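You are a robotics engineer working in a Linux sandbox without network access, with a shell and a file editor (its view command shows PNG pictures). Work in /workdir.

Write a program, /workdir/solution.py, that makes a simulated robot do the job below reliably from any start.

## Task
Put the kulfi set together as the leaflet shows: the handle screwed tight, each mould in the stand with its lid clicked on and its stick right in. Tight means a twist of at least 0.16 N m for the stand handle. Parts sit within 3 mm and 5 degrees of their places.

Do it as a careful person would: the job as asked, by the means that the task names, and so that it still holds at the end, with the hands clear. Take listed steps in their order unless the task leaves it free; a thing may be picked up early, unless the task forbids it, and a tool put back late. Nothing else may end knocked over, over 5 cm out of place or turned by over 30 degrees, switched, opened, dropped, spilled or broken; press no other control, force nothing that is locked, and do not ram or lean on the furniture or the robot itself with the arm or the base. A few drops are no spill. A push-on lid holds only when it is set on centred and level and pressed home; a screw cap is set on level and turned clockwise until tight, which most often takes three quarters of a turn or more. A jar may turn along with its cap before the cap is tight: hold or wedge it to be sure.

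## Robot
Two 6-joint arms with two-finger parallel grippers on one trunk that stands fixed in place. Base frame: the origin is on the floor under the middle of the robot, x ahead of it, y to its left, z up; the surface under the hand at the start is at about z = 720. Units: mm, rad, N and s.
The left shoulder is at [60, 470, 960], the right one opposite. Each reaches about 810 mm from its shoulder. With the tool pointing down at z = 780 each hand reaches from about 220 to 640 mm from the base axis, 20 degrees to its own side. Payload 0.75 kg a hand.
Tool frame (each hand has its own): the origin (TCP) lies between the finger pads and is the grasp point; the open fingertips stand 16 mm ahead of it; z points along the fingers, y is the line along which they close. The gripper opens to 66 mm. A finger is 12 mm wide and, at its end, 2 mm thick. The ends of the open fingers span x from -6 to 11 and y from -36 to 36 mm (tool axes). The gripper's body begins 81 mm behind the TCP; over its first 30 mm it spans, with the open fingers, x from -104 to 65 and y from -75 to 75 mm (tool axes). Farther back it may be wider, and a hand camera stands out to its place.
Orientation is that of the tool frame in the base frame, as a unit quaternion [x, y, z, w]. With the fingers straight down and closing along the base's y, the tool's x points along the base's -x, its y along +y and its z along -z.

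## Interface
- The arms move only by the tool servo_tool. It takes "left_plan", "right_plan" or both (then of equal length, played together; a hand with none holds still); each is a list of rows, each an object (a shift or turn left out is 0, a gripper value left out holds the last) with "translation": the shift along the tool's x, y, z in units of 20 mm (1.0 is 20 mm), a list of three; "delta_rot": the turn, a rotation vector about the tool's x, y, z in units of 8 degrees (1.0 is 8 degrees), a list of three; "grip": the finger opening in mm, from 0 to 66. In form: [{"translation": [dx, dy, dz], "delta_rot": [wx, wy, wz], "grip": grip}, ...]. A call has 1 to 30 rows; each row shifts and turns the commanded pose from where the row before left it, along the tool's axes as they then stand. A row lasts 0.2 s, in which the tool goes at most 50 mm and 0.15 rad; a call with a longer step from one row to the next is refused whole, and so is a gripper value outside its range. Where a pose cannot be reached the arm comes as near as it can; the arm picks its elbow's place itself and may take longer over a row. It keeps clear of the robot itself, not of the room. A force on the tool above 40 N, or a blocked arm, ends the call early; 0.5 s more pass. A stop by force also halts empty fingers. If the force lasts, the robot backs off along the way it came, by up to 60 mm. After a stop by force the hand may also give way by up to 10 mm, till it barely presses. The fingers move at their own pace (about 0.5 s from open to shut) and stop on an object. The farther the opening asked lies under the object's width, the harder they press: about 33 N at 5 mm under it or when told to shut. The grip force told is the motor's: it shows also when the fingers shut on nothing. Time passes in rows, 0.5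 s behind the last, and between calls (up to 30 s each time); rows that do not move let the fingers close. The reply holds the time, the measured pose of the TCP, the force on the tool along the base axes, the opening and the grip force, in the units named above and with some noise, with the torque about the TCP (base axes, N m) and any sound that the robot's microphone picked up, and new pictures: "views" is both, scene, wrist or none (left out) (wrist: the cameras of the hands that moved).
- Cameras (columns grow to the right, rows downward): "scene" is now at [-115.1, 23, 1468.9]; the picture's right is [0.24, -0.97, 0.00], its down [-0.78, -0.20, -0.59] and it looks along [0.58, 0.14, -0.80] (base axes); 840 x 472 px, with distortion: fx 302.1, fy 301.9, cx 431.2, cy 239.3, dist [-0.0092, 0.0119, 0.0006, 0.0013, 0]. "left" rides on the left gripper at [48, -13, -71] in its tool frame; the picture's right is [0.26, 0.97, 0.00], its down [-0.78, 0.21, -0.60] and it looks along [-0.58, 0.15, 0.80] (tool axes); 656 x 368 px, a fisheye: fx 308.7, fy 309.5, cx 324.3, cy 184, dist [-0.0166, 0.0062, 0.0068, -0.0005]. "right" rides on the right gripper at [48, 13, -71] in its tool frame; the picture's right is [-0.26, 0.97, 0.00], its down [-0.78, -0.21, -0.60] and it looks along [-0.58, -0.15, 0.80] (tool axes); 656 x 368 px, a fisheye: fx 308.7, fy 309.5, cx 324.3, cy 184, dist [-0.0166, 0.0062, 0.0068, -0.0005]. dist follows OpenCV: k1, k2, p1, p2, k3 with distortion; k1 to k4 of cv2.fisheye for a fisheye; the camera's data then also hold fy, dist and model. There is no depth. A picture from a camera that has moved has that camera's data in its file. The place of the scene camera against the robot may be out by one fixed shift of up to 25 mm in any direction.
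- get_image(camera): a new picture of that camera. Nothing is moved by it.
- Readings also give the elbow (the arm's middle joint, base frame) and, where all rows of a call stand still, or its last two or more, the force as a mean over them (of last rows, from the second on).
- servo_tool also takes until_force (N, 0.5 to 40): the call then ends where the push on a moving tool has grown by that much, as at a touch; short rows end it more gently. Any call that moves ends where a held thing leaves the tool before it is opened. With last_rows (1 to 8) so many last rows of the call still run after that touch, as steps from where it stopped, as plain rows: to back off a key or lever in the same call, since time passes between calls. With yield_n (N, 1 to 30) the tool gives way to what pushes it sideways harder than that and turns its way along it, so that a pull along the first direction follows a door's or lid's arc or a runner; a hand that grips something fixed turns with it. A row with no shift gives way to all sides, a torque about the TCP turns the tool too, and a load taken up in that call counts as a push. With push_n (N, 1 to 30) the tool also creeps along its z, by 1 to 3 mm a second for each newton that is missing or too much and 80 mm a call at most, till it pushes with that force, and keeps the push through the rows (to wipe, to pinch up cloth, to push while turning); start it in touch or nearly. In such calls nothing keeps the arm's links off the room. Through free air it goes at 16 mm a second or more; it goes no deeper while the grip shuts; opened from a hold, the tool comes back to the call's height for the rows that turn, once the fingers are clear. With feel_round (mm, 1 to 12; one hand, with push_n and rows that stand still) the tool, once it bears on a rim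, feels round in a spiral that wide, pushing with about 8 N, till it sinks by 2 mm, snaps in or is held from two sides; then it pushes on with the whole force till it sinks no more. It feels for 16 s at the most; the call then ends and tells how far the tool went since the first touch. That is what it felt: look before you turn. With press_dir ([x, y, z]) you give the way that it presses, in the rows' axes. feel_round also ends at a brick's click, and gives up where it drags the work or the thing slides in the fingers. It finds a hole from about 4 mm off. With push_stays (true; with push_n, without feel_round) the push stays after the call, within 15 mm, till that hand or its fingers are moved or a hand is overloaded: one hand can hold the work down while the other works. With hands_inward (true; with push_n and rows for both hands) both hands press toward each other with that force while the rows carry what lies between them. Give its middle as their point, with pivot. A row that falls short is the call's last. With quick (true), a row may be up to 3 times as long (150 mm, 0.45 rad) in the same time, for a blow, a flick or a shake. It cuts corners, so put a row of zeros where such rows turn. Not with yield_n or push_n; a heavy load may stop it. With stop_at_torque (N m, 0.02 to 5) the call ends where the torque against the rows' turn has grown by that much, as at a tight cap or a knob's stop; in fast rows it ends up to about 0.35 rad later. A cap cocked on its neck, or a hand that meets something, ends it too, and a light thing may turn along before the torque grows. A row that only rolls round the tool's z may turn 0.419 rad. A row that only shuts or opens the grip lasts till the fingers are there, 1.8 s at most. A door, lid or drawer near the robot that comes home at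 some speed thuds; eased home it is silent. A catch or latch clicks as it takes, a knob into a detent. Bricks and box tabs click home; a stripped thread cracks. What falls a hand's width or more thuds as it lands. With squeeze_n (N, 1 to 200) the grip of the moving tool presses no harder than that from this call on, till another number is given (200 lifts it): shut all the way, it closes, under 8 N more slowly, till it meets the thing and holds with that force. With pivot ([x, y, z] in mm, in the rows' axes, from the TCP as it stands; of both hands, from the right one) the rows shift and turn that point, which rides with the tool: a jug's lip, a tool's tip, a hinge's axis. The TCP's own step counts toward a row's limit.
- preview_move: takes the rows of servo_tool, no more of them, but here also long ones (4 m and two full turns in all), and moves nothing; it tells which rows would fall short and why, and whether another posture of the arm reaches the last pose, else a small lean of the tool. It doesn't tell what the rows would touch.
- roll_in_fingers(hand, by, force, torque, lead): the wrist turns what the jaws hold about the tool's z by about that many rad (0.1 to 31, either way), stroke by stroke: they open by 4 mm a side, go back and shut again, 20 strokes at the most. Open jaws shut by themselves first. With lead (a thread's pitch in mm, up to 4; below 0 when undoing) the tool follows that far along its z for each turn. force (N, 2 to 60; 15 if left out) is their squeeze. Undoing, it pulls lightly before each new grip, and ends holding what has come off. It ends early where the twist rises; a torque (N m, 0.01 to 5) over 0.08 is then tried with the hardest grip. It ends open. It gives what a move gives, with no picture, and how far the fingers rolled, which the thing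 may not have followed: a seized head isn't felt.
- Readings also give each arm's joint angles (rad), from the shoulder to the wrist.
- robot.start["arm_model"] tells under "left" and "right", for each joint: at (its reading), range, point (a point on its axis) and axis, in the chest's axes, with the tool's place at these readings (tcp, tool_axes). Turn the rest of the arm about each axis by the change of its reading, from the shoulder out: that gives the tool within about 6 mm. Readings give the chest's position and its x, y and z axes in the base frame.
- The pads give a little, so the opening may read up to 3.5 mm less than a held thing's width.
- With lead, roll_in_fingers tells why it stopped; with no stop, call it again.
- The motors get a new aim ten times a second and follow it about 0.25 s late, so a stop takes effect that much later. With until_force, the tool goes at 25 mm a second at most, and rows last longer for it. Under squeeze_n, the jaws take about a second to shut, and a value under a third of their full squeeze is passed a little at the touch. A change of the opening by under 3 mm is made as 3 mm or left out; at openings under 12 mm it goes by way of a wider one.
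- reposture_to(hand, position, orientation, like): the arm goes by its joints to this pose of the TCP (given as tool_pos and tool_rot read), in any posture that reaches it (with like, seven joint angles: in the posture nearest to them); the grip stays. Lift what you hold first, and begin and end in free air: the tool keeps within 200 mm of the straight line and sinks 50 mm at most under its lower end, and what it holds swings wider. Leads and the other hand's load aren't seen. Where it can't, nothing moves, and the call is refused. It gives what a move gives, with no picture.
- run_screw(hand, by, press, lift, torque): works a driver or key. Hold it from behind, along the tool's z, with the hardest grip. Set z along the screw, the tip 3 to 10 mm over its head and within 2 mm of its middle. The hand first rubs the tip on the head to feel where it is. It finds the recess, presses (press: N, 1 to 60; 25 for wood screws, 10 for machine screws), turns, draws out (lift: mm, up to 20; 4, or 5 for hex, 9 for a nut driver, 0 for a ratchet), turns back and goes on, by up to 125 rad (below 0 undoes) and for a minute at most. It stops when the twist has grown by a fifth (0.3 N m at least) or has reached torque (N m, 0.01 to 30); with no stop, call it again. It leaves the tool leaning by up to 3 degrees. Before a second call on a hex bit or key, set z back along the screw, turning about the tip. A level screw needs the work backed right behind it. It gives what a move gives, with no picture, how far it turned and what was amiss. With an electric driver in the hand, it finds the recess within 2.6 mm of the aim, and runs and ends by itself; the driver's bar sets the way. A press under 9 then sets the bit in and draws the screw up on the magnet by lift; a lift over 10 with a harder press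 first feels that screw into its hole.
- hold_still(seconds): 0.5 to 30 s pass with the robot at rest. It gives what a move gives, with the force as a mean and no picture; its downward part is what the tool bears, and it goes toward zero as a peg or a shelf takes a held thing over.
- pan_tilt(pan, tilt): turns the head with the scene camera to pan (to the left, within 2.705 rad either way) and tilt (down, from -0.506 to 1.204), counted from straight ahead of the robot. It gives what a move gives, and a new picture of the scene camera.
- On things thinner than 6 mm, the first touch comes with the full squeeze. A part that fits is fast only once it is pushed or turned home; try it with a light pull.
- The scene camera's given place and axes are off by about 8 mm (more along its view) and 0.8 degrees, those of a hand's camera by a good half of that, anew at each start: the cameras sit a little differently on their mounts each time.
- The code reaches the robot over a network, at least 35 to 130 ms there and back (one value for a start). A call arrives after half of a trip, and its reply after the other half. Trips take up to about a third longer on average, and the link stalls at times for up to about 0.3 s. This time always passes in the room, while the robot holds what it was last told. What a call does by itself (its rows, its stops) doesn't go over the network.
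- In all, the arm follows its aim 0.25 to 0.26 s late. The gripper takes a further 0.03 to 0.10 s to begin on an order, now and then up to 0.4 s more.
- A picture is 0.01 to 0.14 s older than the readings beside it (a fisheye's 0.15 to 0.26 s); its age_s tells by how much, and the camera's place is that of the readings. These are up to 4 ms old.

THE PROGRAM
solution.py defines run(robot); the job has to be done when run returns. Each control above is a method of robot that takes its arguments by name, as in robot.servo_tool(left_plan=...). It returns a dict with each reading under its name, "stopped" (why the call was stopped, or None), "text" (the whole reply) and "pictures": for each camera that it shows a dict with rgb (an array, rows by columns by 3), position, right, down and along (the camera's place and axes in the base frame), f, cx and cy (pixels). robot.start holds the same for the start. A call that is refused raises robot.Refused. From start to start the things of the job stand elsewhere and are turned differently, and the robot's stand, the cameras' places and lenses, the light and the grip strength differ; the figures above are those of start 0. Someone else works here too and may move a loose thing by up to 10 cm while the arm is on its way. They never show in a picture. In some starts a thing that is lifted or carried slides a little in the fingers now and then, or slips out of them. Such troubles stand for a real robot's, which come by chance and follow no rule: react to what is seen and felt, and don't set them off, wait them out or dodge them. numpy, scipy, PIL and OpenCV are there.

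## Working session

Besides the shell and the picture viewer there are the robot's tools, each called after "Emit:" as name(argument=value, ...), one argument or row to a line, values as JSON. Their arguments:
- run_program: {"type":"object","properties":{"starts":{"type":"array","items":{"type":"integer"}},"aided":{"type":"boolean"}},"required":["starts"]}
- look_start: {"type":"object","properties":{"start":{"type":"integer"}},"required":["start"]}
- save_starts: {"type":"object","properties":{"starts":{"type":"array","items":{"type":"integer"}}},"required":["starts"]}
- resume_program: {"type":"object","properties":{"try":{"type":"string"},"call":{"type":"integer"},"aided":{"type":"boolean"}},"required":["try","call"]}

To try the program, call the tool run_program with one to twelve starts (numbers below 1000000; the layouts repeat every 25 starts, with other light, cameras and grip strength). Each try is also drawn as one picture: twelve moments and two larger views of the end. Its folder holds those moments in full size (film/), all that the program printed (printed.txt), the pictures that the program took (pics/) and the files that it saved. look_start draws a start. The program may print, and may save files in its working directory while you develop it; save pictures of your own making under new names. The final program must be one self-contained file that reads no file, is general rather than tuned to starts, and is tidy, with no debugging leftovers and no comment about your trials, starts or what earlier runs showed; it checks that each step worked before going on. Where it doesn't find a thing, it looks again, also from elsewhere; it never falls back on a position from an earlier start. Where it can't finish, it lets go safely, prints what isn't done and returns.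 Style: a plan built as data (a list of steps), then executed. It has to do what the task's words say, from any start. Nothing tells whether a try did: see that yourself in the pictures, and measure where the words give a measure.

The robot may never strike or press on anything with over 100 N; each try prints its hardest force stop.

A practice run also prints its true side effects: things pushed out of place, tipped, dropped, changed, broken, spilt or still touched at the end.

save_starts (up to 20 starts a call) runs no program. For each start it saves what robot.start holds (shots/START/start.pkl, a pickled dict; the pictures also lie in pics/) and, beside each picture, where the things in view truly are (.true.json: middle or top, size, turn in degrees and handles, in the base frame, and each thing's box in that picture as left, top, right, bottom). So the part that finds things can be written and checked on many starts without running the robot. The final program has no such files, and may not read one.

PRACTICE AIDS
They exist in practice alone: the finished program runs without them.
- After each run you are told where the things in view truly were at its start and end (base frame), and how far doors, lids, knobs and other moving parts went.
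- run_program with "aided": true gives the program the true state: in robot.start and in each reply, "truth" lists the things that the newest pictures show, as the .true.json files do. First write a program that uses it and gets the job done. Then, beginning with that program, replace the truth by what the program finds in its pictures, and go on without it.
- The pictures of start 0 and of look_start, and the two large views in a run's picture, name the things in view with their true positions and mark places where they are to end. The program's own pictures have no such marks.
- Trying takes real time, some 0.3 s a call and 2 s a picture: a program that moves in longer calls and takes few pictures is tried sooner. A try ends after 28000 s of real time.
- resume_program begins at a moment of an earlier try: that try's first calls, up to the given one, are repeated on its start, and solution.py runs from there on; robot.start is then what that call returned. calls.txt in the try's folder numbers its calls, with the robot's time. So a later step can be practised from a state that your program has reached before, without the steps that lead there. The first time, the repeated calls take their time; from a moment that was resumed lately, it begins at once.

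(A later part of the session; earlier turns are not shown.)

```bash
cd /workdir && cat src/eyes.py src/moves.py src/survey.py
```

```text
from room import *  #dev
# ---------------------------------------------------------------- keeping track with the hand cameras

# Doubt about a pose, in its parent's axes: three shifts and three turns.
SLID = np.array([1.0, 1.0, 0.01, 1e-4, 1e-4, 0.03])
IN_FINGERS = np.array([1.0, 0.3, 1.0, 0.012, 0.03, 0.012])
LOOSE = np.array([1.0, 1.0, 1.0, 0.015, 0.015, 1e-4])


class Bench:
    """The arms, the things before them and what has been heard."""

    def __init__(self, robot):
        self.robot, self.world, self.heard = robot, World(), ""
        self.inventory = [Thing(self.world, kind) for kind in KINDS for _ in range(kind.count)]
        self.stand, self.handle = self.inventory[:2]
        self.arms = [Arm(robot, self.world, hand, self.read) for hand in HANDS]
        self.finger_views = dict.fromkeys(HANDS, 0)
        for arm in self.arms:
            arm.stay()

    def read(self, reply):
        for arm in self.arms:
            arm.read(reply)
        self.heard += str(reply.get("heard") or "")
        self.dev_read(reply)  #dev

    def other(self, arm):
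        return self.arms[1 - self.arms.index(arm)]

    @property
    def things(self):
        """The things whose places are known."""
        return [t for t in self.inventory if t.found and (self.stand.found or not t.rides_on(self.stand.frame))]

    def all_of(self, kind):
        return [thing for thing in self.things if thing.kind is kind]

    def space(self, arm=None, without=(), balls=()):
        """The things that stay where they are and, given an arm, the other arm; over all that may be anywhere."""
        riding = [t for t in self.things if arm and t.rides_on(arm.tool)]
        balls = [*balls] + [arm_cloud(a.hand, a.joints, a.width) for a in self.arms if arm and a is not arm]
        unsure = [apply(t.at, t.kind.cloud)[:, 2].max() + 25 for t in self.inventory
                  if t.kind.support and not (t.seen and t in self.things)]
        return Space([t for t in self.things if t not in without and t not in riding], balls, max([TABLE_Z] + unsure))

    def blockers(self, camera, thing):
        back = inv(camera)
        hands = [(shape, back @ arm.at, 1.0) for arm in self.arms for shape in (finger_solids(round(arm.width)), BODY)
                 if shape is not BODY or np.linalg.norm(arm.camera.at[:3, 3] - camera[:3, 3]) > 1]
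        return hands + [(PLATFORM, back, 0.0)] + [(t.kind.shape, back @ t.at, 0.3) for t in self.things if t is not thing]

    def recognise(self, picture, camera, thing, extra=0.0):
        """Take in where a picture shows a thing: True, False if it is not there, None if it cannot tell."""
        T, J, cov = self.world.expect(camera, thing.frame)
        fit = locate(picture, thing.kind.shape, T, cov, self.blockers(camera.at, thing), 8 if thing.kind is STAND else 4)
        if not fit or fit.count < (120 if thing.kind is STAND else 22):
            return None
        found = camera.at @ fit.T
        twin = any(np.linalg.norm(found[:3, 3] - t.at[:3, 3]) < 2 * thing.kind.radius
                   for t in self.all_of(thing.kind) if t is not thing)
        good = bool(fit.support - fit.luck > thing.kind.support + extra and fit.surprise < 30 and not twin)
        self.dev_fit(picture, thing, fit, good, T, cov, camera)  #dev
        if good:
            thing.seen = True
            self.world.learn(J, cov, difference(fit.T, T), fit.information)
        return good

    def search(self, picture, camera, thing):
        """Like recognise, with more and more doubt about the place while the thing is not found."""
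        seen = self.recognise(picture, camera, thing)
        for scale in (3, 10):
            if seen is False:
                cov = self.world.cov.copy()
                self.doubt(thing, scale)
                seen = bool(self.recognise(picture, camera, thing, 0.04))
                if not seen:
                    self.world.cov = cov
        return seen

    def doubt(self, thing, scale=1.0):
        held = isinstance(thing.frame.parent, Tool)
        flat = thing.frame.parent is self.world.table and thing.kind is not STICK
        thing.frame.loosen(scale * (IN_FINGERS if held else SLID if flat else LOOSE), thing.kind.grip_height)

    def look(self, arm, *wanted):
        """Take a picture with a hand camera; tells for each wanted thing whether it was seen."""
        picture = Picture(self.robot.get_image(camera=arm.hand)["pictures"][arm.hand])
        self.dev_picture(picture, arm)  #dev
        if self.finger_views[arm.hand] < 4 and arm.width > 60:
            self.finger_views[arm.hand] += 1
            T, J, cov = self.world.expect(arm.camera, arm.tool)
            fit = locate(picture, finger_edges(arm.width), T, cov, [])
            if fit and fit.support > 0.6:
                self.world.learn(J, cov, difference(fit.T, T), fit.information)
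        seen = {}
        for thing in sorted(self.things, key=lambda t: (t.kind is not STAND, t not in wanted)):
            if thing in wanted:
                seen[thing] = self.search(picture, arm.camera, thing)
            elif thing.kind.support and np.linalg.norm(thing.at[:3, 3] - arm.camera.at[:3, 3]) < 400:
                self.recognise(picture, arm.camera, thing, 0.03)
        self.dev_looked(arm, wanted)  #dev
        return [seen.get(thing) for thing in wanted]
from eyes import *  #dev
# ---------------------------------------------------------------- choosing poses, picking up and setting down

LEANS = np.radians([-12, 0, 12, 24, 35, 45, 55, 65, 75])
TURNS = np.radians([0, -15, 15, -30, 30, -45, 45, -60, 60, -80, 80, -100, 100, -125, 125, -150, 150])
FINGER_ROOM, EMPTY = 20.0, 3.5
PARKED = {hand: pose((320, y, 1020), DOWN) for hand, y in zip(HANDS, (550, -550))}


def bearing(hand, point):
    return np.arctan2(*(point - SHOULDER[hand])[1::-1])


def grasp_pose(kind, T, heading, lean):
    """The tool pose that holds a thing of that kind standing at T."""
    R = align(UP, T[:3, 2]) @ hand_axes(heading, lean)
    return pose(apply(T, kind.grip_height * UP) - R @ kind.pad, R)


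def backed(T, distance):
    """A tool pose drawn back and up."""
    return shifted(T, distance * unit(0.5 * UP - T[:3, 2]))


def upright_pose(held, foot, axes):
    """The tool pose, turned least from axes, at which a thing held at that pose stands upright on foot."""
    R = align(axes @ held[:3, 2], UP) @ axes
    return pose(foot - R @ held[:3, 3], R)


def held_lean(thing):
    """The lean at which the tool holds a thing upright."""
    return np.arctan2(-thing.frame.T[0, 2], -thing.frame.T[2, 2])


def effort(hand, T, gap):
    """How much speaks against working at a tool pose with that clearance."""
    if gap < 4:
        return np.inf
    q = solve(hand, T)
    return (max(0.0, 16 - gap) ** 2 / 40 + max(0.0, wrist_reach(hand, T) - 540) / 40 + max(0.0, 0.5 - q[4]) * 4
            + 2 * (q[3] * np.sin(q[4])) ** 2 + 0.2 * q[3] ** 2 + 0.1 * q[5] ** 2)


class Hands(Bench):
    def __init__(self, robot):
        super().__init__(robot)
        self.sight, self.spent_sights = -UP, []

    def try_elsewhere(self):
        """Shun the side from which a hand has last come or looked."""
        self.spent_sights.append(self.sight)

    def reluctance(self, arm, T):
        return 3.0 * sum((T @ arm.camera.T)[:3, 2] @ sight > 0.94 for sight in self.spent_sights)

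    def travel(self, arm, target, width=None):
        """Go to a tool pose by a free way, and set empty fingers to that width there."""
        goal, self.sight = inverse(arm.hand, target), (target @ arm.camera.T)[:3, 2]
        if goal is None:
            raise NoWay("a place is out of the %s arm's reach" % arm.hand)
        if np.abs(target - arm.at).max() > 0.01:
            load = arm.held and (arm.held.kind, arm.held.frame.T)
            corners = route(self.space(arm), arm, arm.joints, goal, arm.width, load)
            pace = 35.0 if load else 55.0
            arm.track([q for a, b in zip(corners, corners[1:]) for q in [*joint_steps(a, b, pace), b]])
        if width is not None and abs(width - arm.width) > 3:
            arm.grip(width)

    def park(self, arm):
        self.travel(arm, PARKED[arm.hand])

    def parked(self):
        return all(np.linalg.norm((arm.at - PARKED[arm.hand])[:3, 3]) < 45 for arm in self.arms)

    def park_both(self):
        with suppress(NoWay):
            self.park(self.arms[1])
        for arm in self.arms:
            self.park(arm)

    def go_to_work(self, arm, poses, width=None):
        """Travel to the first of some tool poses; the other arm is parked if it is in the way of any."""
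        other = self.other(arm)
        space = Space([], [arm_cloud(other.hand, other.joints, other.width)])
        if min(space.clearance(arm, solve(arm.hand, T), OPEN) for T in poses) > 0:
            with suppress(NoWay):
                return self.travel(arm, poses[0], width)
        try:
            self.park(other)
            self.travel(arm, poses[0], width)
        except NoWay:
            self.park_both()
            self.travel(arm, poses[0], width)

    def view_pose(self, arm, point, heading, lean, distance):
        R, mount = hand_axes(heading, lean), arm.camera.T
        return pose(point - R @ (mount[:3, 3] + distance * unit(mount[:3, 2] - 0.12 * mount[:3, 1])), R)

    def watch(self, arm, point, busy=(), besides=()):
        """Bring an arm's camera to where it sees a point well, clear of the other arm's busy poses."""
        worker = self.other(arm)
        space = self.space(arm, balls=[arm_cloud(worker.hand, solve(worker.hand, T), OPEN) for T in busy])
        marks = np.vstack([point + 20 * spokes(8), point + np.outer((0, 5, 10, 20), UP)])
        solids = [(PLATFORM, pose(25 * UP))] + [(t.kind.shape, t.at) for t in self.things if t not in besides]
        solids += [(shape, busy[-1] if busy else worker.at) for shape in (BODY, finger_solids(30))]
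        choices = []
        for T in [arm.at] + [self.view_pose(arm, point, bearing(arm.hand, point) + turn, lean, distance)
                             for turn in TURNS[[0, 3, 4, 7, 8, 9, 10]] for lean in (-0.15, 0.1, 0.35, 0.6)
                             for distance in (180, 230, 290, 360, 440)]:
            eye, along = (T @ arm.camera.T)[:3, [3, 2]].T
            sight, distance = unit(point - eye), np.linalg.norm(point - eye)
            cost = effort(arm.hand, T, space.least(arm, [T], OPEN) - 12)
            if np.isfinite(cost) and sight @ along > 0.95 and distance < 450:
                hidden = hidden_by([(shape, shifted(at, -eye), 0.0) for shape, at in solids + [(finger_solids(OPEN), T)]],
                                   marks - eye).mean()
                head_on = 1 - (sight @ busy[-1][:3, 1]) ** 2 if busy else 0.0
                choices.append((0.3 * cost + 6 * hidden + distance / 120 + 1.2 * head_on ** 2 + self.reluctance(arm, T)
                                + 0.4 * (np.abs(T - arm.at).max() > 0.01), T))
        for _, T in sorted(choices, key=lambda choice: choice[0])[:12]:
            with suppress(NoWay):
                return self.travel(arm, T, OPEN)
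        raise NoWay("the %s camera finds no place to look from" % arm.hand)

    def inspect(self, thing, arms=None):
        """Go and look at a thing, from two places if need be; tells whether it is there."""
        point = apply(thing.at, 0.6 * thing.kind.height * UP)
        free = [arm for arm in arms or self.arms if not arm.held]
        arm = min(free, key=lambda arm: np.linalg.norm(point - SHOULDER[arm.hand]))
        for _ in range(2):
            try:
                self.watch(arm, point, besides=[thing])
            except NoWay:
                self.park_both()
                self.watch(arm, point, besides=[thing])
            if self.look(arm, thing)[0]:
                return True
            self.try_elsewhere()
        return False

    def lose(self, thing, reason):
        """Forget where a thing is; returns the trouble to raise."""
        thing.found = thing.seen = False
        thing.frame.reset(self.world.table, pose(R=thing.at[:3, :3] if thing is self.stand else np.eye(3)), FIXED)
        for arm in self.arms:
            arm.held = None if arm.held is thing else arm.held
        return Trouble("the %s %s" % (thing.kind.name, reason))

    def best_heading(self, arm, space, kind, T, lean, rise):
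        """The least effort, and its heading, to hold a thing standing at T and to come and go there."""
        best = (np.inf, 0.0)
        for heading in bearing(arm.hand, T[:3, 3]) + TURNS:
            grasp = grasp_pose(kind, T, heading, lean)
            if wrist_reach(arm.hand, grasp) < EASY_REACH and effort(arm.hand, grasp, np.inf) < best[0]:
                poses = [grasp, backed(grasp, 30), backed(grasp, 70), shifted(grasp, rise * UP)]
                gap = space.least(arm, poses, kind.grip_width + FINGER_ROOM)
                best = min(best, (effort(arm.hand, grasp, gap) + self.reluctance(arm, grasp) / 2, heading))
        return best

    def pick(self, arm, thing, heading, lean, later=()):
        """Go to a thing, looking at it on the way, and shut the fingers on it."""
        kind = thing.kind

        def grasp():
            return grasp_pose(kind, thing.at, heading, lean)

        self.go_to_work(arm, [backed(grasp(), 70), grasp(), *later], min(OPEN, kind.grip_width + FINGER_ROOM))
        for distance in (28, 0):
            if not self.look(arm, thing)[0]:
                raise self.lose(thing, "is not where it was")
            arm.move(backed(grasp(), distance + 3 * (kind.pad is PAD_END)))
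        self.look(arm, thing)
        arm.settle(kind.pad, apply(grasp(), kind.pad), 1.0, 1.2, 3)
        arm.grip(0)
        if abs(arm.width - kind.grip_width + 1.5) > 3.5:
            raise self.lose(thing, "did not come between the fingers")

    def take_along(self, arm, thing):
        """Let a thing ride in the shut fingers, which have centred it between them."""
        held = inv(arm.at) @ thing.at
        axis = unit(held[:3, 2] * (1, 0, 1))
        middle = apply(held, thing.kind.grip_height * UP) * (1, 0, 1)
        centred = pose(middle - thing.kind.grip_height * axis, align(held[:3, 2], axis) @ held[:3, :3])
        thing.frame.reset(arm.tool, centred, IN_FINGERS, thing.kind.grip_height)
        arm.held = thing

    def holder(self):
        return next((arm for arm in self.arms if arm.held), None)

    def check_hold(self, arm):
        thing = arm.held
        self.doubt(thing, 0.5)
        self.look(arm, thing)
        if arm.width < EMPTY:
            raise self.lose(thing, "is no longer in the fingers")

    def let_go(self, arm, onto):
        thing, arm.held = arm.held, None
        thing.frame.attach(onto, FIXED)
        self.draw_back(arm)

    def draw_back(self, arm):
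        arm.grip(arm.width + FINGER_ROOM + 1)
        arm.move(backed(arm.at, 60))
from moves import *  #dev
# ---------------------------------------------------------------- finding the things

HEAD_TILT = 0.9
HEAD_DOUBT = np.repeat([14.0, 0.012], 3)
SEARCH_PLACES = [(330, 250), (560, 250), (280, 0), (480, 0), (330, 480), (560, 480), (680, 100)]


class Survey(Hands):
    def __init__(self, robot):
        super().__init__(robot)
        self.head = self.table_view = self.table_top = None
        self.places = table_grid((300, 600), (-400, 400), 4)
        self.stand_views = dict.fromkeys(HANDS, 0)

    def beyond_table(self, points):
        """By how many pixels points lie outside the table top as the head camera sees it."""
        return (self.table_view.pixels(points) @ self.table_top[:, :2].T + self.table_top[:, 2]).max(1)

    def on_table(self, point, radius):
        return self.beyond_table(point + radius * spokes(12)).max() < 0

    def view_from_head(self):
        self.park_both()
        if self.head is None:
            self.read(self.robot.pan_tilt(pan=0.0, tilt=HEAD_TILT))
        picture = Picture(self.robot.get_image(camera="scene")["pictures"]["scene"])
        self.head = self.head or Frame(self.world, None, picture.given, HEAD_DOUBT)
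        self.table_view = Overview(picture, self.head, self.places)
        self.table_top = self.table_view.table_top()
        grid = table_grid((150, 1000), (-800, 800), 4)
        self.places = grid[self.beyond_table(grid) < 15]
        return self.table_view

    def overviews(self):
        """Views of the table: from the head, then from the hands at one place after the other."""
        yield self.view_from_head()
        for x, y in SEARCH_PLACES:
            for arm in [arm for arm in self.arms if not arm.held]:
                with suppress(NoWay):
                    self.watch(arm, np.array([x, y * np.sign(SHOULDER[arm.hand][1]), TABLE_Z]))
                    picture = Picture(self.robot.get_image(camera=arm.hand)["pictures"][arm.hand])
                    yield Overview(picture, arm.camera, self.places)

    def note(self, view, thing, T):
        """Take in that a view shows a thing at T."""
        T = shifted(T, -TABLE_Z * UP)
        if thing is self.stand:
            T = min((T @ pose(R=rot_z(k * np.pi / 2)) for k in range(4)), key=lambda T: -T[:3, 0] @ thing.frame.T[:3, 0])
        tilt = 0.03 if thing.kind is STICK else 1e-3
        doubt = (300, 300, 0.05, tilt, tilt, 0.04 if thing is self.stand else 1e-4)
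        thing.frame.reset(self.world.table, T, doubt)
        X, J, cov = self.world.expect(view.camera, thing.frame)
        offset = thing.kind.grip_height * X[:3, 2]
        ray = unit(X[:3, 3] + offset)
        across = (np.eye(3) - np.outer(ray, ray)) @ carried(offset)[:3] / 3.0
        self.world.learn(J, cov, np.zeros(6), across.T @ across)
        thing.found, thing.seen = True, not thing.kind.support

    def explained(self, view, kind, T):
        """Whether what looks like a thing of that kind at T is a part of one that is already known."""
        eye, point = view.camera.at[:3, 3], apply(T, [kind.grip_height * UP])
        solids = [(t.kind.shape, shifted(t.at, -eye), 4.0) for t in self.things if t.kind.support and t is not self.stand]
        on_stand = self.stand.found and np.abs(apply(inv(self.stand.at), T[:3, 3])[:2]).max() < PLATE
        return bool(kind.support and (on_stand or hidden_by(solids, 1.3 * (point - eye))[0]))

    def calibrate(self):
        """Learn the errors of each arm and its camera by looking at the stand from several sides."""
        for arm in sorted(self.arms, key=lambda arm: np.linalg.norm(self.stand.at[:3, 3] - SHOULDER[arm.hand])):
            while self.stand_views[arm.hand] < 3:
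                self.stand_views[arm.hand] += 1
                self.inspect(self.stand, [arm])
                self.try_elsewhere()
                if min(self.stand_views.values()) == 3:
                    self.spent_sights.clear()

    def adopt(self, view, thing, hits):
        """Take a thing to be at the best of the poses that nothing else explains and, seen from near, fit its edges."""
        for score, T in list(hits.items()):
            if not thing.found and not self.explained(view, thing.kind, T):
                del hits[score]
                self.note(view, thing, T)
                print("  spot", thing.kind.name, "%.2f" % score, self.true(thing))  #dev
                thing.found = view.camera is self.head or bool(self.recognise(view.picture, view.camera, thing))

    def survey(self):
        """Find all that is not found yet, and make sure of each with a hand camera."""
        views, candidates = self.overviews(), {}
        while not all(thing.seen for thing in self.inventory):
            for thing in self.inventory:
                while candidates.get(thing.kind) and not thing.found:
                    score, T = candidates[thing.kind].pop()
                    if score > 0.2 and not self.explained(view, thing.kind, T):
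                        self.note(view, thing, T)
                        print("  spot", thing.kind.name, "%.2f" % score, self.true(thing))  #dev
            unsure = [thing for thing in self.things if not thing.seen]
            if unsure:
                unsure[0].found = self.inspect(unsure[0])
                if self.stand.seen:
                    self.calibrate()
            elif not all(thing.found for thing in self.inventory):
                missing = [thing.kind for thing in self.inventory if not thing.found]
                view = next(views, None)
                if view is None:
                    raise Trouble("a %s cannot be found" % missing[0].name)
                candidates = {kind: sorted((hit for look in kind.looks for hit in view.spot(look, self.places, kind.count + 3)),
                                           key=lambda hit: hit[0]) for kind in set(missing)}
```

```bash
cd /workdir && cat src/spot.py src/parts.py src/world.py src/dev.py dry.py build.sh
```

```text
from world import *  #dev
# ---------------------------------------------------------------- spotting things on the table by colour

WOOD, GREY, DARK, PALE, ORANGE, GREEN, BEECH, GLINT = range(8)


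def ramp(value, low, high):
    return np.clip((value - low) / (high - low), 0, 1)


def ring(r, z, count=10):
    return r * spokes(count) + z * UP


def column(*heights):
    return np.outer(heights, UP)


def frame_of(x, y, z):
    corners = np.array([(x, y, z), (-x, y, z), (-x, -y, z), (x, -y, z)], float)
    return np.vstack([np.linspace(a, b, 2 + int(np.linalg.norm(b - a) / 35))[1:]
                      for a, b in zip(corners, np.roll(corners, 1, 0))])


def table_grid(xs, ys, pitch):
    return box(np.arange(*xs, pitch), np.arange(*ys, pitch), [TABLE_Z])


# How a thing looks when it rests on a spot of the table: its pose there, the turns to try, and marks,
# each of them some points, a colour and whether they show it.
Look = namedtuple("Look", "rest turns marks")

STAND_LOOKS = [Look(pose(), range(0, 90, 5), [
    (column(6), PALE, 1), (ring(125, 0, 4), PALE, 0), (frame_of(66, 66, 6), GREY, 1), (frame_of(60, 60, 6), PALE, 1),
    (frame_of(82, 82, 3), GREY, 0)])]
HANDLE_LOOKS = [Look(pose(), [0], [
    (column(118), DARK, 1), (ring(7, 118), DARK, 1), (ring(24, 118), DARK, 0), (column(8, 13, 18), GREY, 1),
    (column(8, 13), DARK, 0), (ring(25, 5), WOOD, 1)])]
MOULD_LOOKS = [Look(pose(), [0], [
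    (column(89), GREY, 1), (ring(10, 89), DARK, 1), (ring(15, 89), GREY, 1), (ring(20.7, 89, 16), GLINT, 1),
    (ring(16, 89), PALE, 0), (ring(31, 89), DARK, 0)])]
LID_LOOKS = [Look(pose(), [0], [
    (ring(18, 14, 3), ORANGE, 1), (ring(21, 12), ORANGE, 1), (ring(34, 7), ORANGE, 0), (ring(38, 3), WOOD, 1)])]
STICK_LOOKS = [Look(pose(8 * UP), [0], [
    (column(95), GREEN, 1), (column(80, 90, 100, 110), GREEN, 1), (column(48, 56, 64, 72), GREEN, 1),
    (column(132), GREEN, 0), (column(25), GREEN, 0), (ring(18, 40), WOOD, 1)])]
BLOCK_LOOKS = [Look(pose(), range(0, 180, 6), [
    (ring(22, 40, 3), BEECH, 1), (frame_of(94, 24, 40), BEECH, 1), (frame_of(94, 24, 4), BEECH, 1),
    (frame_of(116, 58, 20), BEECH, 0)])]
ALONG_LEAFLET = np.linspace(-200, 200, 21)
LEAFLET_LOOKS = [Look(pose(), range(-60, 61, 3), [
    (box([8], [0], [12]), PALE, 1), (box([-10], [-100, 0, 100], [0]), WOOD, 1), (box([5], ALONG_LEAFLET, [8]), PALE, 1),
    (box([-8], ALONG_LEAFLET, [0]), WOOD, 1), (box([100], ALONG_LEAFLET, [150]), PALE, 1),
    (box([13], [-225, 225], [20]), PALE, 0)])]


class Overview:
    """A picture's colours, told by how they differ from the table's wood, and the camera that took it."""

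    def __init__(self, picture, camera, table):
        self.picture, self.camera = picture, camera
        log = np.log(cv2.GaussianBlur(picture.rgb.astype(np.float32), (0, 0), 0.6) + 8)
        uv = self.pixels(table)
        samples = picture.sample(uv[picture.shows(uv)][::7], log)
        warm = samples[:, 0] - samples[:, 2]
        log -= np.median(samples[warm > np.percentile(warm, 85) - 0.25], axis=0)
        light, warmth, green = log.mean(2), log[..., 0] - log[..., 2], log @ np.float32([-0.45, 1, -0.55])
        grey, orange = ramp(-warmth, 0.12, 0.4), ramp(warmth, 0.2, 0.55)
        leafy = ramp(green, 0.1, 0.26) * ramp(-warmth, -0.25, -0.1)
        wood = (1 - grey) * (1 - orange) * (1 - leafy)
        self.maps = [wood, grey, ramp(-light, 0.1, 0.35) * ramp(-warmth, 0.05, 0.25), grey * ramp(light, 0, 0.25), orange,
                     leafy, ramp(cv2.GaussianBlur(green, (0, 0), 1.2), 0.015, 0.06) * (1 - orange),
                     ramp(cv2.dilate(light - cv2.GaussianBlur(light, (0, 0), 2.0), np.ones((3, 3))), 0.04, 0.11)]

    def pixels(self, points):
        return self.picture.project(apply(inv(self.camera.at), points))

    def colour(self, points, colour):
        uv = self.pixels(points)
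        return map_coordinates(self.maps[colour], [uv[..., 1], uv[..., 0]], order=1, cval=0.3)

    def table_top(self):
        """The half planes, in pixels, that bound the largest stretch of wood."""
        wood = cv2.morphologyEx(np.uint8(self.maps[WOOD] > 0.7), cv2.MORPH_OPEN, np.ones((7, 7)))
        _, labels, stats, _ = cv2.connectedComponentsWithStats(wood)
        return ConvexHull(np.argwhere(labels == 1 + np.argmax(stats[1:, cv2.CC_STAT_AREA]))[:, ::-1]).equations

    def spot(self, look, places, count=8):
        """The poses on these places at which a look fits best, each with a score up to 1."""
        found = []
        for turn in np.radians(look.turns):
            left, score = places, np.ones(len(places))
            for points, colour, shown in look.marks:
                share = self.colour(left[:, None] + points @ rot_z(turn).T, colour).mean(1)
                score *= ramp(share if shown else 1 - share, 0.2, 0.95)
                left, score = left[score > 0.08], score[score > 0.08]
            found.append(np.column_stack([score, left, np.full(len(left), turn)]))
        found, best = np.vstack(found), []
        while len(found) and len(best) < count:
            top = found[np.argmax(found[:, 0])]
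            distance = np.linalg.norm(found[:, 1:4] - top[1:4], axis=1)
            like = found[(distance < 20) & (found[:, 0] > 0.93 * top[0]) & (np.abs(found[:, 4] - top[4]) < 0.3)].mean(0)
            best.append((top[0], pose(like[1:4], rot_z(like[4])) @ look.rest))
            found = found[distance > 32]
        return best
from shapes import *  #dev
MOULD_HEIGHT, LID_HEIGHT, STICK_HEIGHT, HANDLE_HEIGHT = 89.6, 22.1, 114.0, 128.4
LID_DECK, LID_OVERLAP, STICK_SHOULDER = 14.2, 10.7, 75.0
LEAFLET_SLOPE = 0.65


def mould_shape():
    s = Shape()
    s.cone(12.5, 0, 21.85, MOULD_HEIGHT, ANY, count=10)
    s.circle(21.85, MOULD_HEIGHT, DARKER)
    s.circle(20.3, MOULD_HEIGHT, LIGHTER)
    s.circle(12.5, 0, count=16)
    return s


def lid_shape():
    s = Shape()
    s.lathe([(25.45, 0), (24.75, LID_DECK)], LESS_ORANGE)
    s.circle(24.75, LID_DECK, count=36)
    s.cone(8.6, LID_DECK, 8.6, LID_HEIGHT)
    s.circle(8.6, LID_DECK, count=20)
    s.circle(8.6, LID_HEIGHT, count=20)
    s.circle(4.7, LID_HEIGHT, MORE_ORANGE, count=16)
    return s


def stick_shape():
    s = Shape()
    s.lathe([(1.7, 0), (2.8, 3.5)], LESS_GREEN)
    s.cone(2.8, 3.5, 2.94, STICK_SHOULDER, LESS_GREEN, count=18)
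    s.lathe([(6.36, STICK_SHOULDER), (6.5, 110.3), (4.9, STICK_HEIGHT)], LESS_GREEN)
    return s


def handle_shape():
    s = Shape()
    s.lathe([(12.9, 0), (12.9, 3.2), (9.0, 16)], ANY)
    s.cone(9.0, 16, 5.0, 21.5)
    s.circle(9.0, 16, DARKER, count=24)
    s.circle(5.0, 21.5, LIGHTER, count=12)
    s.cone(5.0, 21.5, 4.9, 108, ANY, count=14)
    s.lathe([(9.4, 108.1), (13.6, 111.2), (13.6, 124.5), (11, HANDLE_HEIGHT)], LIGHTER)
    return s


def block_shape():
    """The block that the sticks stand in, long along its x."""
    s = Shape()
    s.hull(box((-100, 100), (-30, 30), (0, 40)))
    for y in (-30, -10, 10, 30):
        s.line((-105, y, 40), (105, y, 40))
    return s


def leaflet_shape():
    """The leaflet, with the middle of its lower edge at the origin, leaning back along its x."""
    s = Shape()
    for z in np.linspace(0, 270, 14):
        s.line((LEAFLET_SLOPE * z, -240, z), (LEAFLET_SLOPE * z, 240, z))
    return s
from parts import *  #dev
# ---------------------------------------------------------------- one estimate of everything

TABLE_Z = 720.0
FIXED = np.array([0.02, 0.02, 0.02, 1e-4, 1e-4, 1e-4])
JOINT_OFFSET = np.array([0.02, 0.02, 0.025, 0.045, 0.045, 0.045])
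JOINT_FLEX = np.array([1e-5, 0.001, 0.002, 0.005, 0.005, 1e-5])
JOINT_SLACK = np.array([0.0007, 0.0007, 0.001, 0.0015, 0.0015, 0.0015])


def carried(offset):
    """How a pose at offset from a frame's origin changes when that frame is nudged."""
    A = np.eye(6)
    A[:3, 3:] = np.cross(np.eye(3), offset).T
    return A


def turned(R):
    return np.kron(np.eye(2), R)


def gravity_torques(hand, q):
    tool, points, axes = chain(hand, q)
    shoulder, elbow, wrist = points[1:4]
    masses = ((0.8, shoulder + 0.7 * (elbow - shoulder), 2), (0.75, elbow + 0.6 * (wrist - elbow), 3),
              (0.9, wrist + 90 * tool[:3, 2], 6))
    torques = np.zeros(6)
    for mass, centre, count in masses:
        torques[:count] += (np.cross(centre - points, -9.81e-3 * mass * UP) * axes).sum(1)[:count]
    return torques


class Frame:
    """A pose on a parent frame whose error is part of the estimate."""

    def __init__(self, world, parent, T, sigma):
        self.world, self.parent, self.T = world, parent, T
        self.slots = world.add(self, sigma)

    def shift(self, d):
        self.T = nudge(self.T, d)

    def place(self):
        """The pose in the base frame and its derivative by all errors of the estimate."""
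        above, J = self.parent.place() if self.parent else (np.eye(4), np.zeros((6, len(self.world.cov))))
        T = above @ self.T
        J = carried(T[:3, 3] - above[:3, 3]) @ J
        J[:, self.slots] += turned(above[:3, :3])
        return T, J

    @property
    def at(self):
        return self.parent.at @ self.T if self.parent else self.T

    def loosen(self, sigma, height=0.0):
        """Add doubt about the place of the point at that height on the own axis, and about turns round it."""
        A = carried(-height * self.T[:3, 2])
        self.world.cov[self.slots, self.slots] += A @ np.diag(np.square(sigma)) @ A.T

    def reset(self, parent, T, sigma, height=0.0):
        self.parent, self.T = parent, T
        self.world.cov[self.slots, :] = self.world.cov[:, self.slots] = 0
        self.loosen(sigma, height)

    def attach(self, parent, sigma):
        """Ride on another frame from now on, with sigma of new doubt."""
        self.T, J = self.world.relative(parent, self)
        self.parent = parent
        change = np.eye(len(self.world.cov))
        change[self.slots] = J
        self.world.cov = change @ self.world.cov @ change.T
        self.loosen(sigma)


class Tool:
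    """Where a tool truly is: the joint readings plus offsets, flex under weight and a wandering rest."""

    def __init__(self, world, hand, q):
        self.world, self.hand, self.q = world, hand, q
        self.errors = np.zeros(18)
        self.slots = world.add(self, np.r_[JOINT_OFFSET, JOINT_FLEX, JOINT_SLACK])

    def shift(self, d):
        self.errors += d

    def error_terms(self, q):
        return np.hstack([np.eye(6), np.diag(gravity_torques(self.hand, q)), np.eye(6)])

    def true_joints(self, q):
        return q + self.error_terms(q) @ self.errors

    def motor_joints(self, q):
        return q - self.error_terms(q) @ self.errors

    @property
    def at(self):
        return forward(self.hand, self.true_joints(self.q))

    def place(self):
        q = self.true_joints(self.q)
        J = np.zeros((6, len(self.world.cov)))
        J[:, self.slots] = jacobian(self.hand, q) @ self.error_terms(self.q)
        return forward(self.hand, q), J

    def moved_to(self, q):
        kept = np.exp(-np.linalg.norm(q - self.q) / 0.6 - 0.01)
        slack = slice(self.slots.stop - 6, self.slots.stop)
        self.q = q
        self.errors[12:] *= kept
        self.world.cov[slack, :] *= kept
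        self.world.cov[:, slack] *= kept
        self.world.cov[slack, slack] += (1 - kept ** 2) * np.diag(JOINT_SLACK ** 2)


class World:
    """A Kalman filter over the arms' and cameras' errors and the places of all things."""

    def __init__(self):
        self.cov = np.zeros((0, 0))
        self.members = []
        self.table = Frame(self, None, pose([0, 0, TABLE_Z]), np.r_[0.01, 0.01, 3.0, 5e-4, 5e-4, 1e-5])

    def add(self, member, sigma):
        n = len(self.cov)
        self.cov = np.pad(self.cov, (0, len(sigma)))
        self.cov[n:, n:] = np.diag(np.square(sigma))
        self.members.append(member)
        return slice(n, n + len(sigma))

    def relative(self, viewer, frame):
        """The pose of frame in the viewer's axes and its derivative."""
        (V, Jv), (T, Jt) = viewer.place(), frame.place()
        return inv(V) @ T, turned(V[:3, :3].T) @ (Jt - carried(T[:3, 3] - V[:3, 3]) @ Jv)

    def learn(self, J, expected_cov, change, information):
        """Take in that a pose with derivative J was best explained after the given change."""
        stiffness = np.linalg.inv(expected_cov)
        gain = self.cov @ J.T @ stiffness
        step = gain @ change
        for member in self.members:
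            member.shift(step[member.slots])
        self.cov = self.cov - gain @ (expected_cov - np.linalg.inv(stiffness + information)) @ gain.T
        self.cov = (self.cov + self.cov.T) / 2

    def expect(self, camera, frame):
        T, J = self.relative(camera, frame)
        ray, distance = unit(T[:3, 3]), np.linalg.norm(T[:3, 3])
        floor = np.diag([(0.05 + 0.0005 * distance) ** 2] * 3 + [0.002 ** 2] * 3)
        floor[:3, :3] += np.outer(ray, ray) * (0.003 * distance) ** 2
        return T, J, J @ self.cov @ J.T + floor
import pickle,time
np.set_printoptions(precision=2,suppress=True,linewidth=170)
TRUE_KINDS={'kulfi stand':STAND,'kulfi mould':MOULD,'kulfi stick':STICK,'mould lid':LID,'stand handle':HANDLE}
class Counted:
    def __init__(s,r,n=0): s.r=r; s.n=n; s.start=r.start; s.Refused=r.Refused; s.truth=r.start.get('truth'); s.t=0
    def __getattr__(s,k):
        if k.startswith('__') or k=='r': raise AttributeError(k)
        f=getattr(s.r,k)
        def g(**a):
            s.n+=1; r=f(**a); s.t=r.get('time',s.t)
            if r.get('pictures'): s.truth=r.get('truth'); pickle.dump(dict(n=s.n,truth=s.truth),_DUMP); s.pic=list(r['pictures'].values())[0]
            return r
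        return g
    def __getstate__(s): return dict(n=s.n)
def _names(): return {id(v):k for k,v in globals().items() if (isinstance(v,type) and v.__module__==Counted.__module__) or isinstance(v,Kind)}
def checkpoint(L,name):
    N=_names()
    class P(pickle.Pickler):
        def persistent_id(s,o): return N.get(id(o))
    if L.table_view: L.table_view.maps=None
    P(open('%s_%d.ck'%(name,L.robot.n),'wb')).dump(L); print('  CHECKPOINT',name,'call',L.robot.n,'t',L.robot.t)
def restore(robot,path):
    class U(pickle.Unpickler):
        def persistent_load(s,k): return globals()[k]
    L=U(open(path,'rb')).load(); L.robot.__init__(robot,L.robot.n); return L
DEV={}
def dev_read(s,r):
    x={k:v for k,v in r.items() if not k.startswith(('left','right','chest','head')) and k not in('stopped','text','time','truth','pictures')}
    if x: print('  EXTRA',s.robot.n,x)
def dev_move(A,d,rest):
    f=sys._getframe(2); pickle.dump(dict(d,n=A.robot.n,t=A.robot.t,q=A.tool.q,a=solve(A.hand,A.aim),rest=rest,by=f.f_code.co_name,free=f.f_locals.get('free'),held=A.held and A.held.kind.name,F=np.r_[A.force,A.moment],w=A.width),_DUMP)
def dev_picture(s,P,arm):
    DEV['im']=cv2.resize(P.rgb[...,::-1],None,fx=2,fy=2,interpolation=cv2.INTER_CUBIC); DEV['out']=[]
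def dev_fit(s,P,t,f,good,T,cov,camera):
    back=inv(camera.at)
    bl=[(('finger',round(a.width)),back@a.at,1.0) for a in s.arms]+[('body',back@a.at,1.0) for a in s.arms if a.camera is not camera]+[(o.kind.name,back@o.at,0.3) for o in s.things if o is not t]
    pickle.dump(dict(n=s.robot.n,hand=camera.parent.hand,kind=t.kind.name,id=s.inventory.index(t),T=T,cov=cov,bl=[(a,b.astype(np.float32),c) for a,b,c in bl],fit=f.T,good=good,held=isinstance(t.frame.parent,Tool),on=t.rides_on(s.stand.frame),cam=camera.at,seen=t.seen,sup=f.support,count=f.count,luck=f.luck,sur=f.surprise),_DUMP); _DUMP.flush()
    DEV['out'].append((t,good,'%s%s n%d s%.2f-%.2f x%.0f'%(t.kind.name,'' if good else '!!',f.count,f.support,f.luck,f.surprise)))
    uv=P.project(apply(f.T,f.line.points))
    for p,g in zip(uv,f.share.sum(1)>0.4): cv2.circle(DEV['im'],tuple(np.round(((p+0.5)*2-0.5)*16).astype(int)),10,((0,255,0) if good else (0,255,255)) if g else (0,0,255),-1,cv2.LINE_AA,4)
def dev_looked(s,arm,wanted):
    h=arm.hand if arm else 'scene'
    cv2.imwrite('o%04d_%s.jpg'%(s.robot.n,h),DEV['im'],[1,80])
    print('  look',s.robot.n,h,'; '.join(x for t,g,x in DEV['out'] if t in wanted or t.kind is STAND),'|',' '.join(x.replace(' ',',') for t,g,x in DEV['out'] if t not in wanted and t.kind is not STAND and not g))
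def true(s,t):
    c=apply(t.at,t.kind.height/2*UP); L=[x for x in s.robot.truth or [] if TRUE_KINDS.get(x['name']) is t.kind]
    if not L: return None
    x=min(L,key=lambda x:np.linalg.norm(np.array(x['centre'])-c)); return 'TRUE',x['centre'],x['yaw'],x['tilt'],x['foot_top_z'],'est',c.round(1).tolist(),round(float(np.degrees(np.arccos(min(1,t.at[2,2])))),1)
def state(s,A,tag):
    print(tag,'t',s.robot.t,'tcp',A.at[:3,3],'F',A.force,'M',A.moment,'w',A.width,'lag',(A.lag()*1e3).round(0))
for f in (dev_read,dev_picture,dev_fit,dev_looked,true,state): setattr(Bench,f.__name__,f)
import builtins,sys,io
_LOG=open('log.txt','w'); _DUMP=open('fits.pkl','wb')
def print(*a,**k):
    builtins.print(*a,file=_LOG,**k); _LOG.flush()
_run=run
def run(robot):
    try: _run(robot)
    finally:
        L=open('log.txt').read().split('\n')
        builtins.print('\n'.join([l[:130] for l in L if l.startswith(('TROUBLE','Not done','The kulfi','NO SNAP'))][:7]))
"""offline dry run of the planning with a perfect arm and no pictures"""
import sys,time,pickle,traceback,io,contextlib
import numpy as np
import solution as S
from solution import *
from t14 import truth
class Fake:
    class Refused(Exception): pass
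    def __init__(s,n):
        s.start=pickle.load(open(f'shots/{n}/start.pkl','rb')); s.start['truth']=list({(t['name'],tuple(t['centre'])):t for m in (n%25,n%25+25,n%25+50) for t in truth(m)}.values()); s.t=0
        s.aim={h:forward(h,read_joints(s.start,h)) for h in HANDS}; s.w=dict.fromkeys(HANDS,66.); s.q={h:solve(h,s.aim[h]) for h in HANDS}; s.rolls=0
    def reply(s,**k):
        r=dict(stopped=None,time=round(s.t,1)); r.update(k)
        for h in HANDS:
            T,P,_=chain(h,s.q[h]); r.update({h+'_tool_pos':T[:3,3],h+'_tool_rot':Rotation.from_matrix(T[:3,:3]).as_quat(),h+'_joint angles':np.insert(s.q[h]*MIRROR[h],2,0),h+'_elbow':P[2],h+'_gripper_width':s.w[h],h+'_force':[0,0,0],h+'_moment':[0,0,0.5*(s.rolls>=2)]})
        return r
    def reposture_to(s,hand,**k): s.aim[hand]=forward(hand,s.q[hand]); s.t+=1; return s.reply()
    def get_image(s,camera): return dict(pictures={camera:s.start['pictures'][camera]})
    def pan_tilt(s,**k): return s.reply()
    def servo_tool(s,**k):
        for h in HANDS:
            for r in k.get(h+'_plan',[]):
                w=np.radians(8)*np.array(r.get('delta_rot',[0,0,0.])); assert np.linalg.norm(w)<0.15 or (np.abs(w[:2]).max()<1e-6 and not any(r['translation'])),r
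                s.aim[h]=s.aim[h]@pose(20*np.array(r['translation']),rot(w)); a=solve(h,s.aim[h])-SAG; s.q[h]=np.clip(s.q[h],a-FRICTION,a+FRICTION); s.t+=0.2
                if 'grip' in r:
                    s.w[h]=r['grip']
                    if r['grip']==0:
                        p=forward(h,s.q[h])[:3,3]; t=min(s.J.things,key=lambda t:np.linalg.norm(apply(t.at,t.kind.grip_height*UP)-p)); s.w[h]=t.kind.grip_width-1
        s.t+=0.6
        if 'stop_at_torque' in k:
            s.rolls+=1
            if s.rolls==2: s.J.handle.frame.T[2,3]=HUB_TOP; return s.reply(stopped='torque')
        return s.reply(heard='snap')
def look(s,arm,*w):
    s.robot.r.pics=getattr(s.robot.r,'pics',0)+1
    for t in w: t.seen=True
    return [True]*len(w)
def spot(s,look,places,count=8):
    out=[]
    for t in R.start['truth']:
        k={**TRUE_KINDS,'stick block':BLOCK,'leaflet':LEAFLET}.get(t['name'])
        if k and look is k.looks[0]:
            T=pose([*t['centre'][:2],720],rot_z(np.radians(t['yaw']+90*(k is LEAFLET))))@pose([-96*(k is LEAFLET),0,0])@look.rest; out.append((0.9,T))
    return out or [(0.9,pose([760,0,720]))]*(look is LEAFLET.looks[0])
Overview.spot=spot; import builtins; S.print=print=builtins.print; run=S._run
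Bench.look=look; Bench.dev_read=lambda s,r:None; S.checkpoint=lambda *a:None
init=Job.__init__
def init2(s,r): init(s,r); r.r.J=s
Job.__init__=init2
for n in map(int,sys.argv[1:]):
    R=Fake(n); t=time.time(); o=io.StringIO()
    with contextlib.redirect_stdout(o):
        try: run(R)
        except Exception as e: print('FAIL',repr(e)); print(''.join('FAIL '+l+'\n' for l in traceback.format_exc().split('\n')[-12:] if 'File' in l))
    print('==',n,'cpu %.0f robot %.0f pics %d'%(time.time()-t,R.t,getattr(R,'pics',0)))
    print(' | '.join(l.replace('CHOOSE ','').replace('lean ','').replace('pick ','').replace('put ','').replace('left','L').replace('right','R') for l in o.getvalue().split('\n') if l.startswith(('CHOOSE','STAND','FAIL','TROUBLE','Not done'))))
#!/bin/bash
# usage: build.sh file1 file2 ... (in src/, without .py); dev hooks are kept if 'dev' is among the files
cd /workdir; : > solution.py
if [[ " $* " == *" dev "* ]]; then PAT='^from .*#dev$'; else PAT='#dev$'; fi
for f in "$@"; do grep -v "$PAT" src/$f.py >> solution.py; printf '\n\n' >> solution.py; done
python3 -m py_compile solution.py
```

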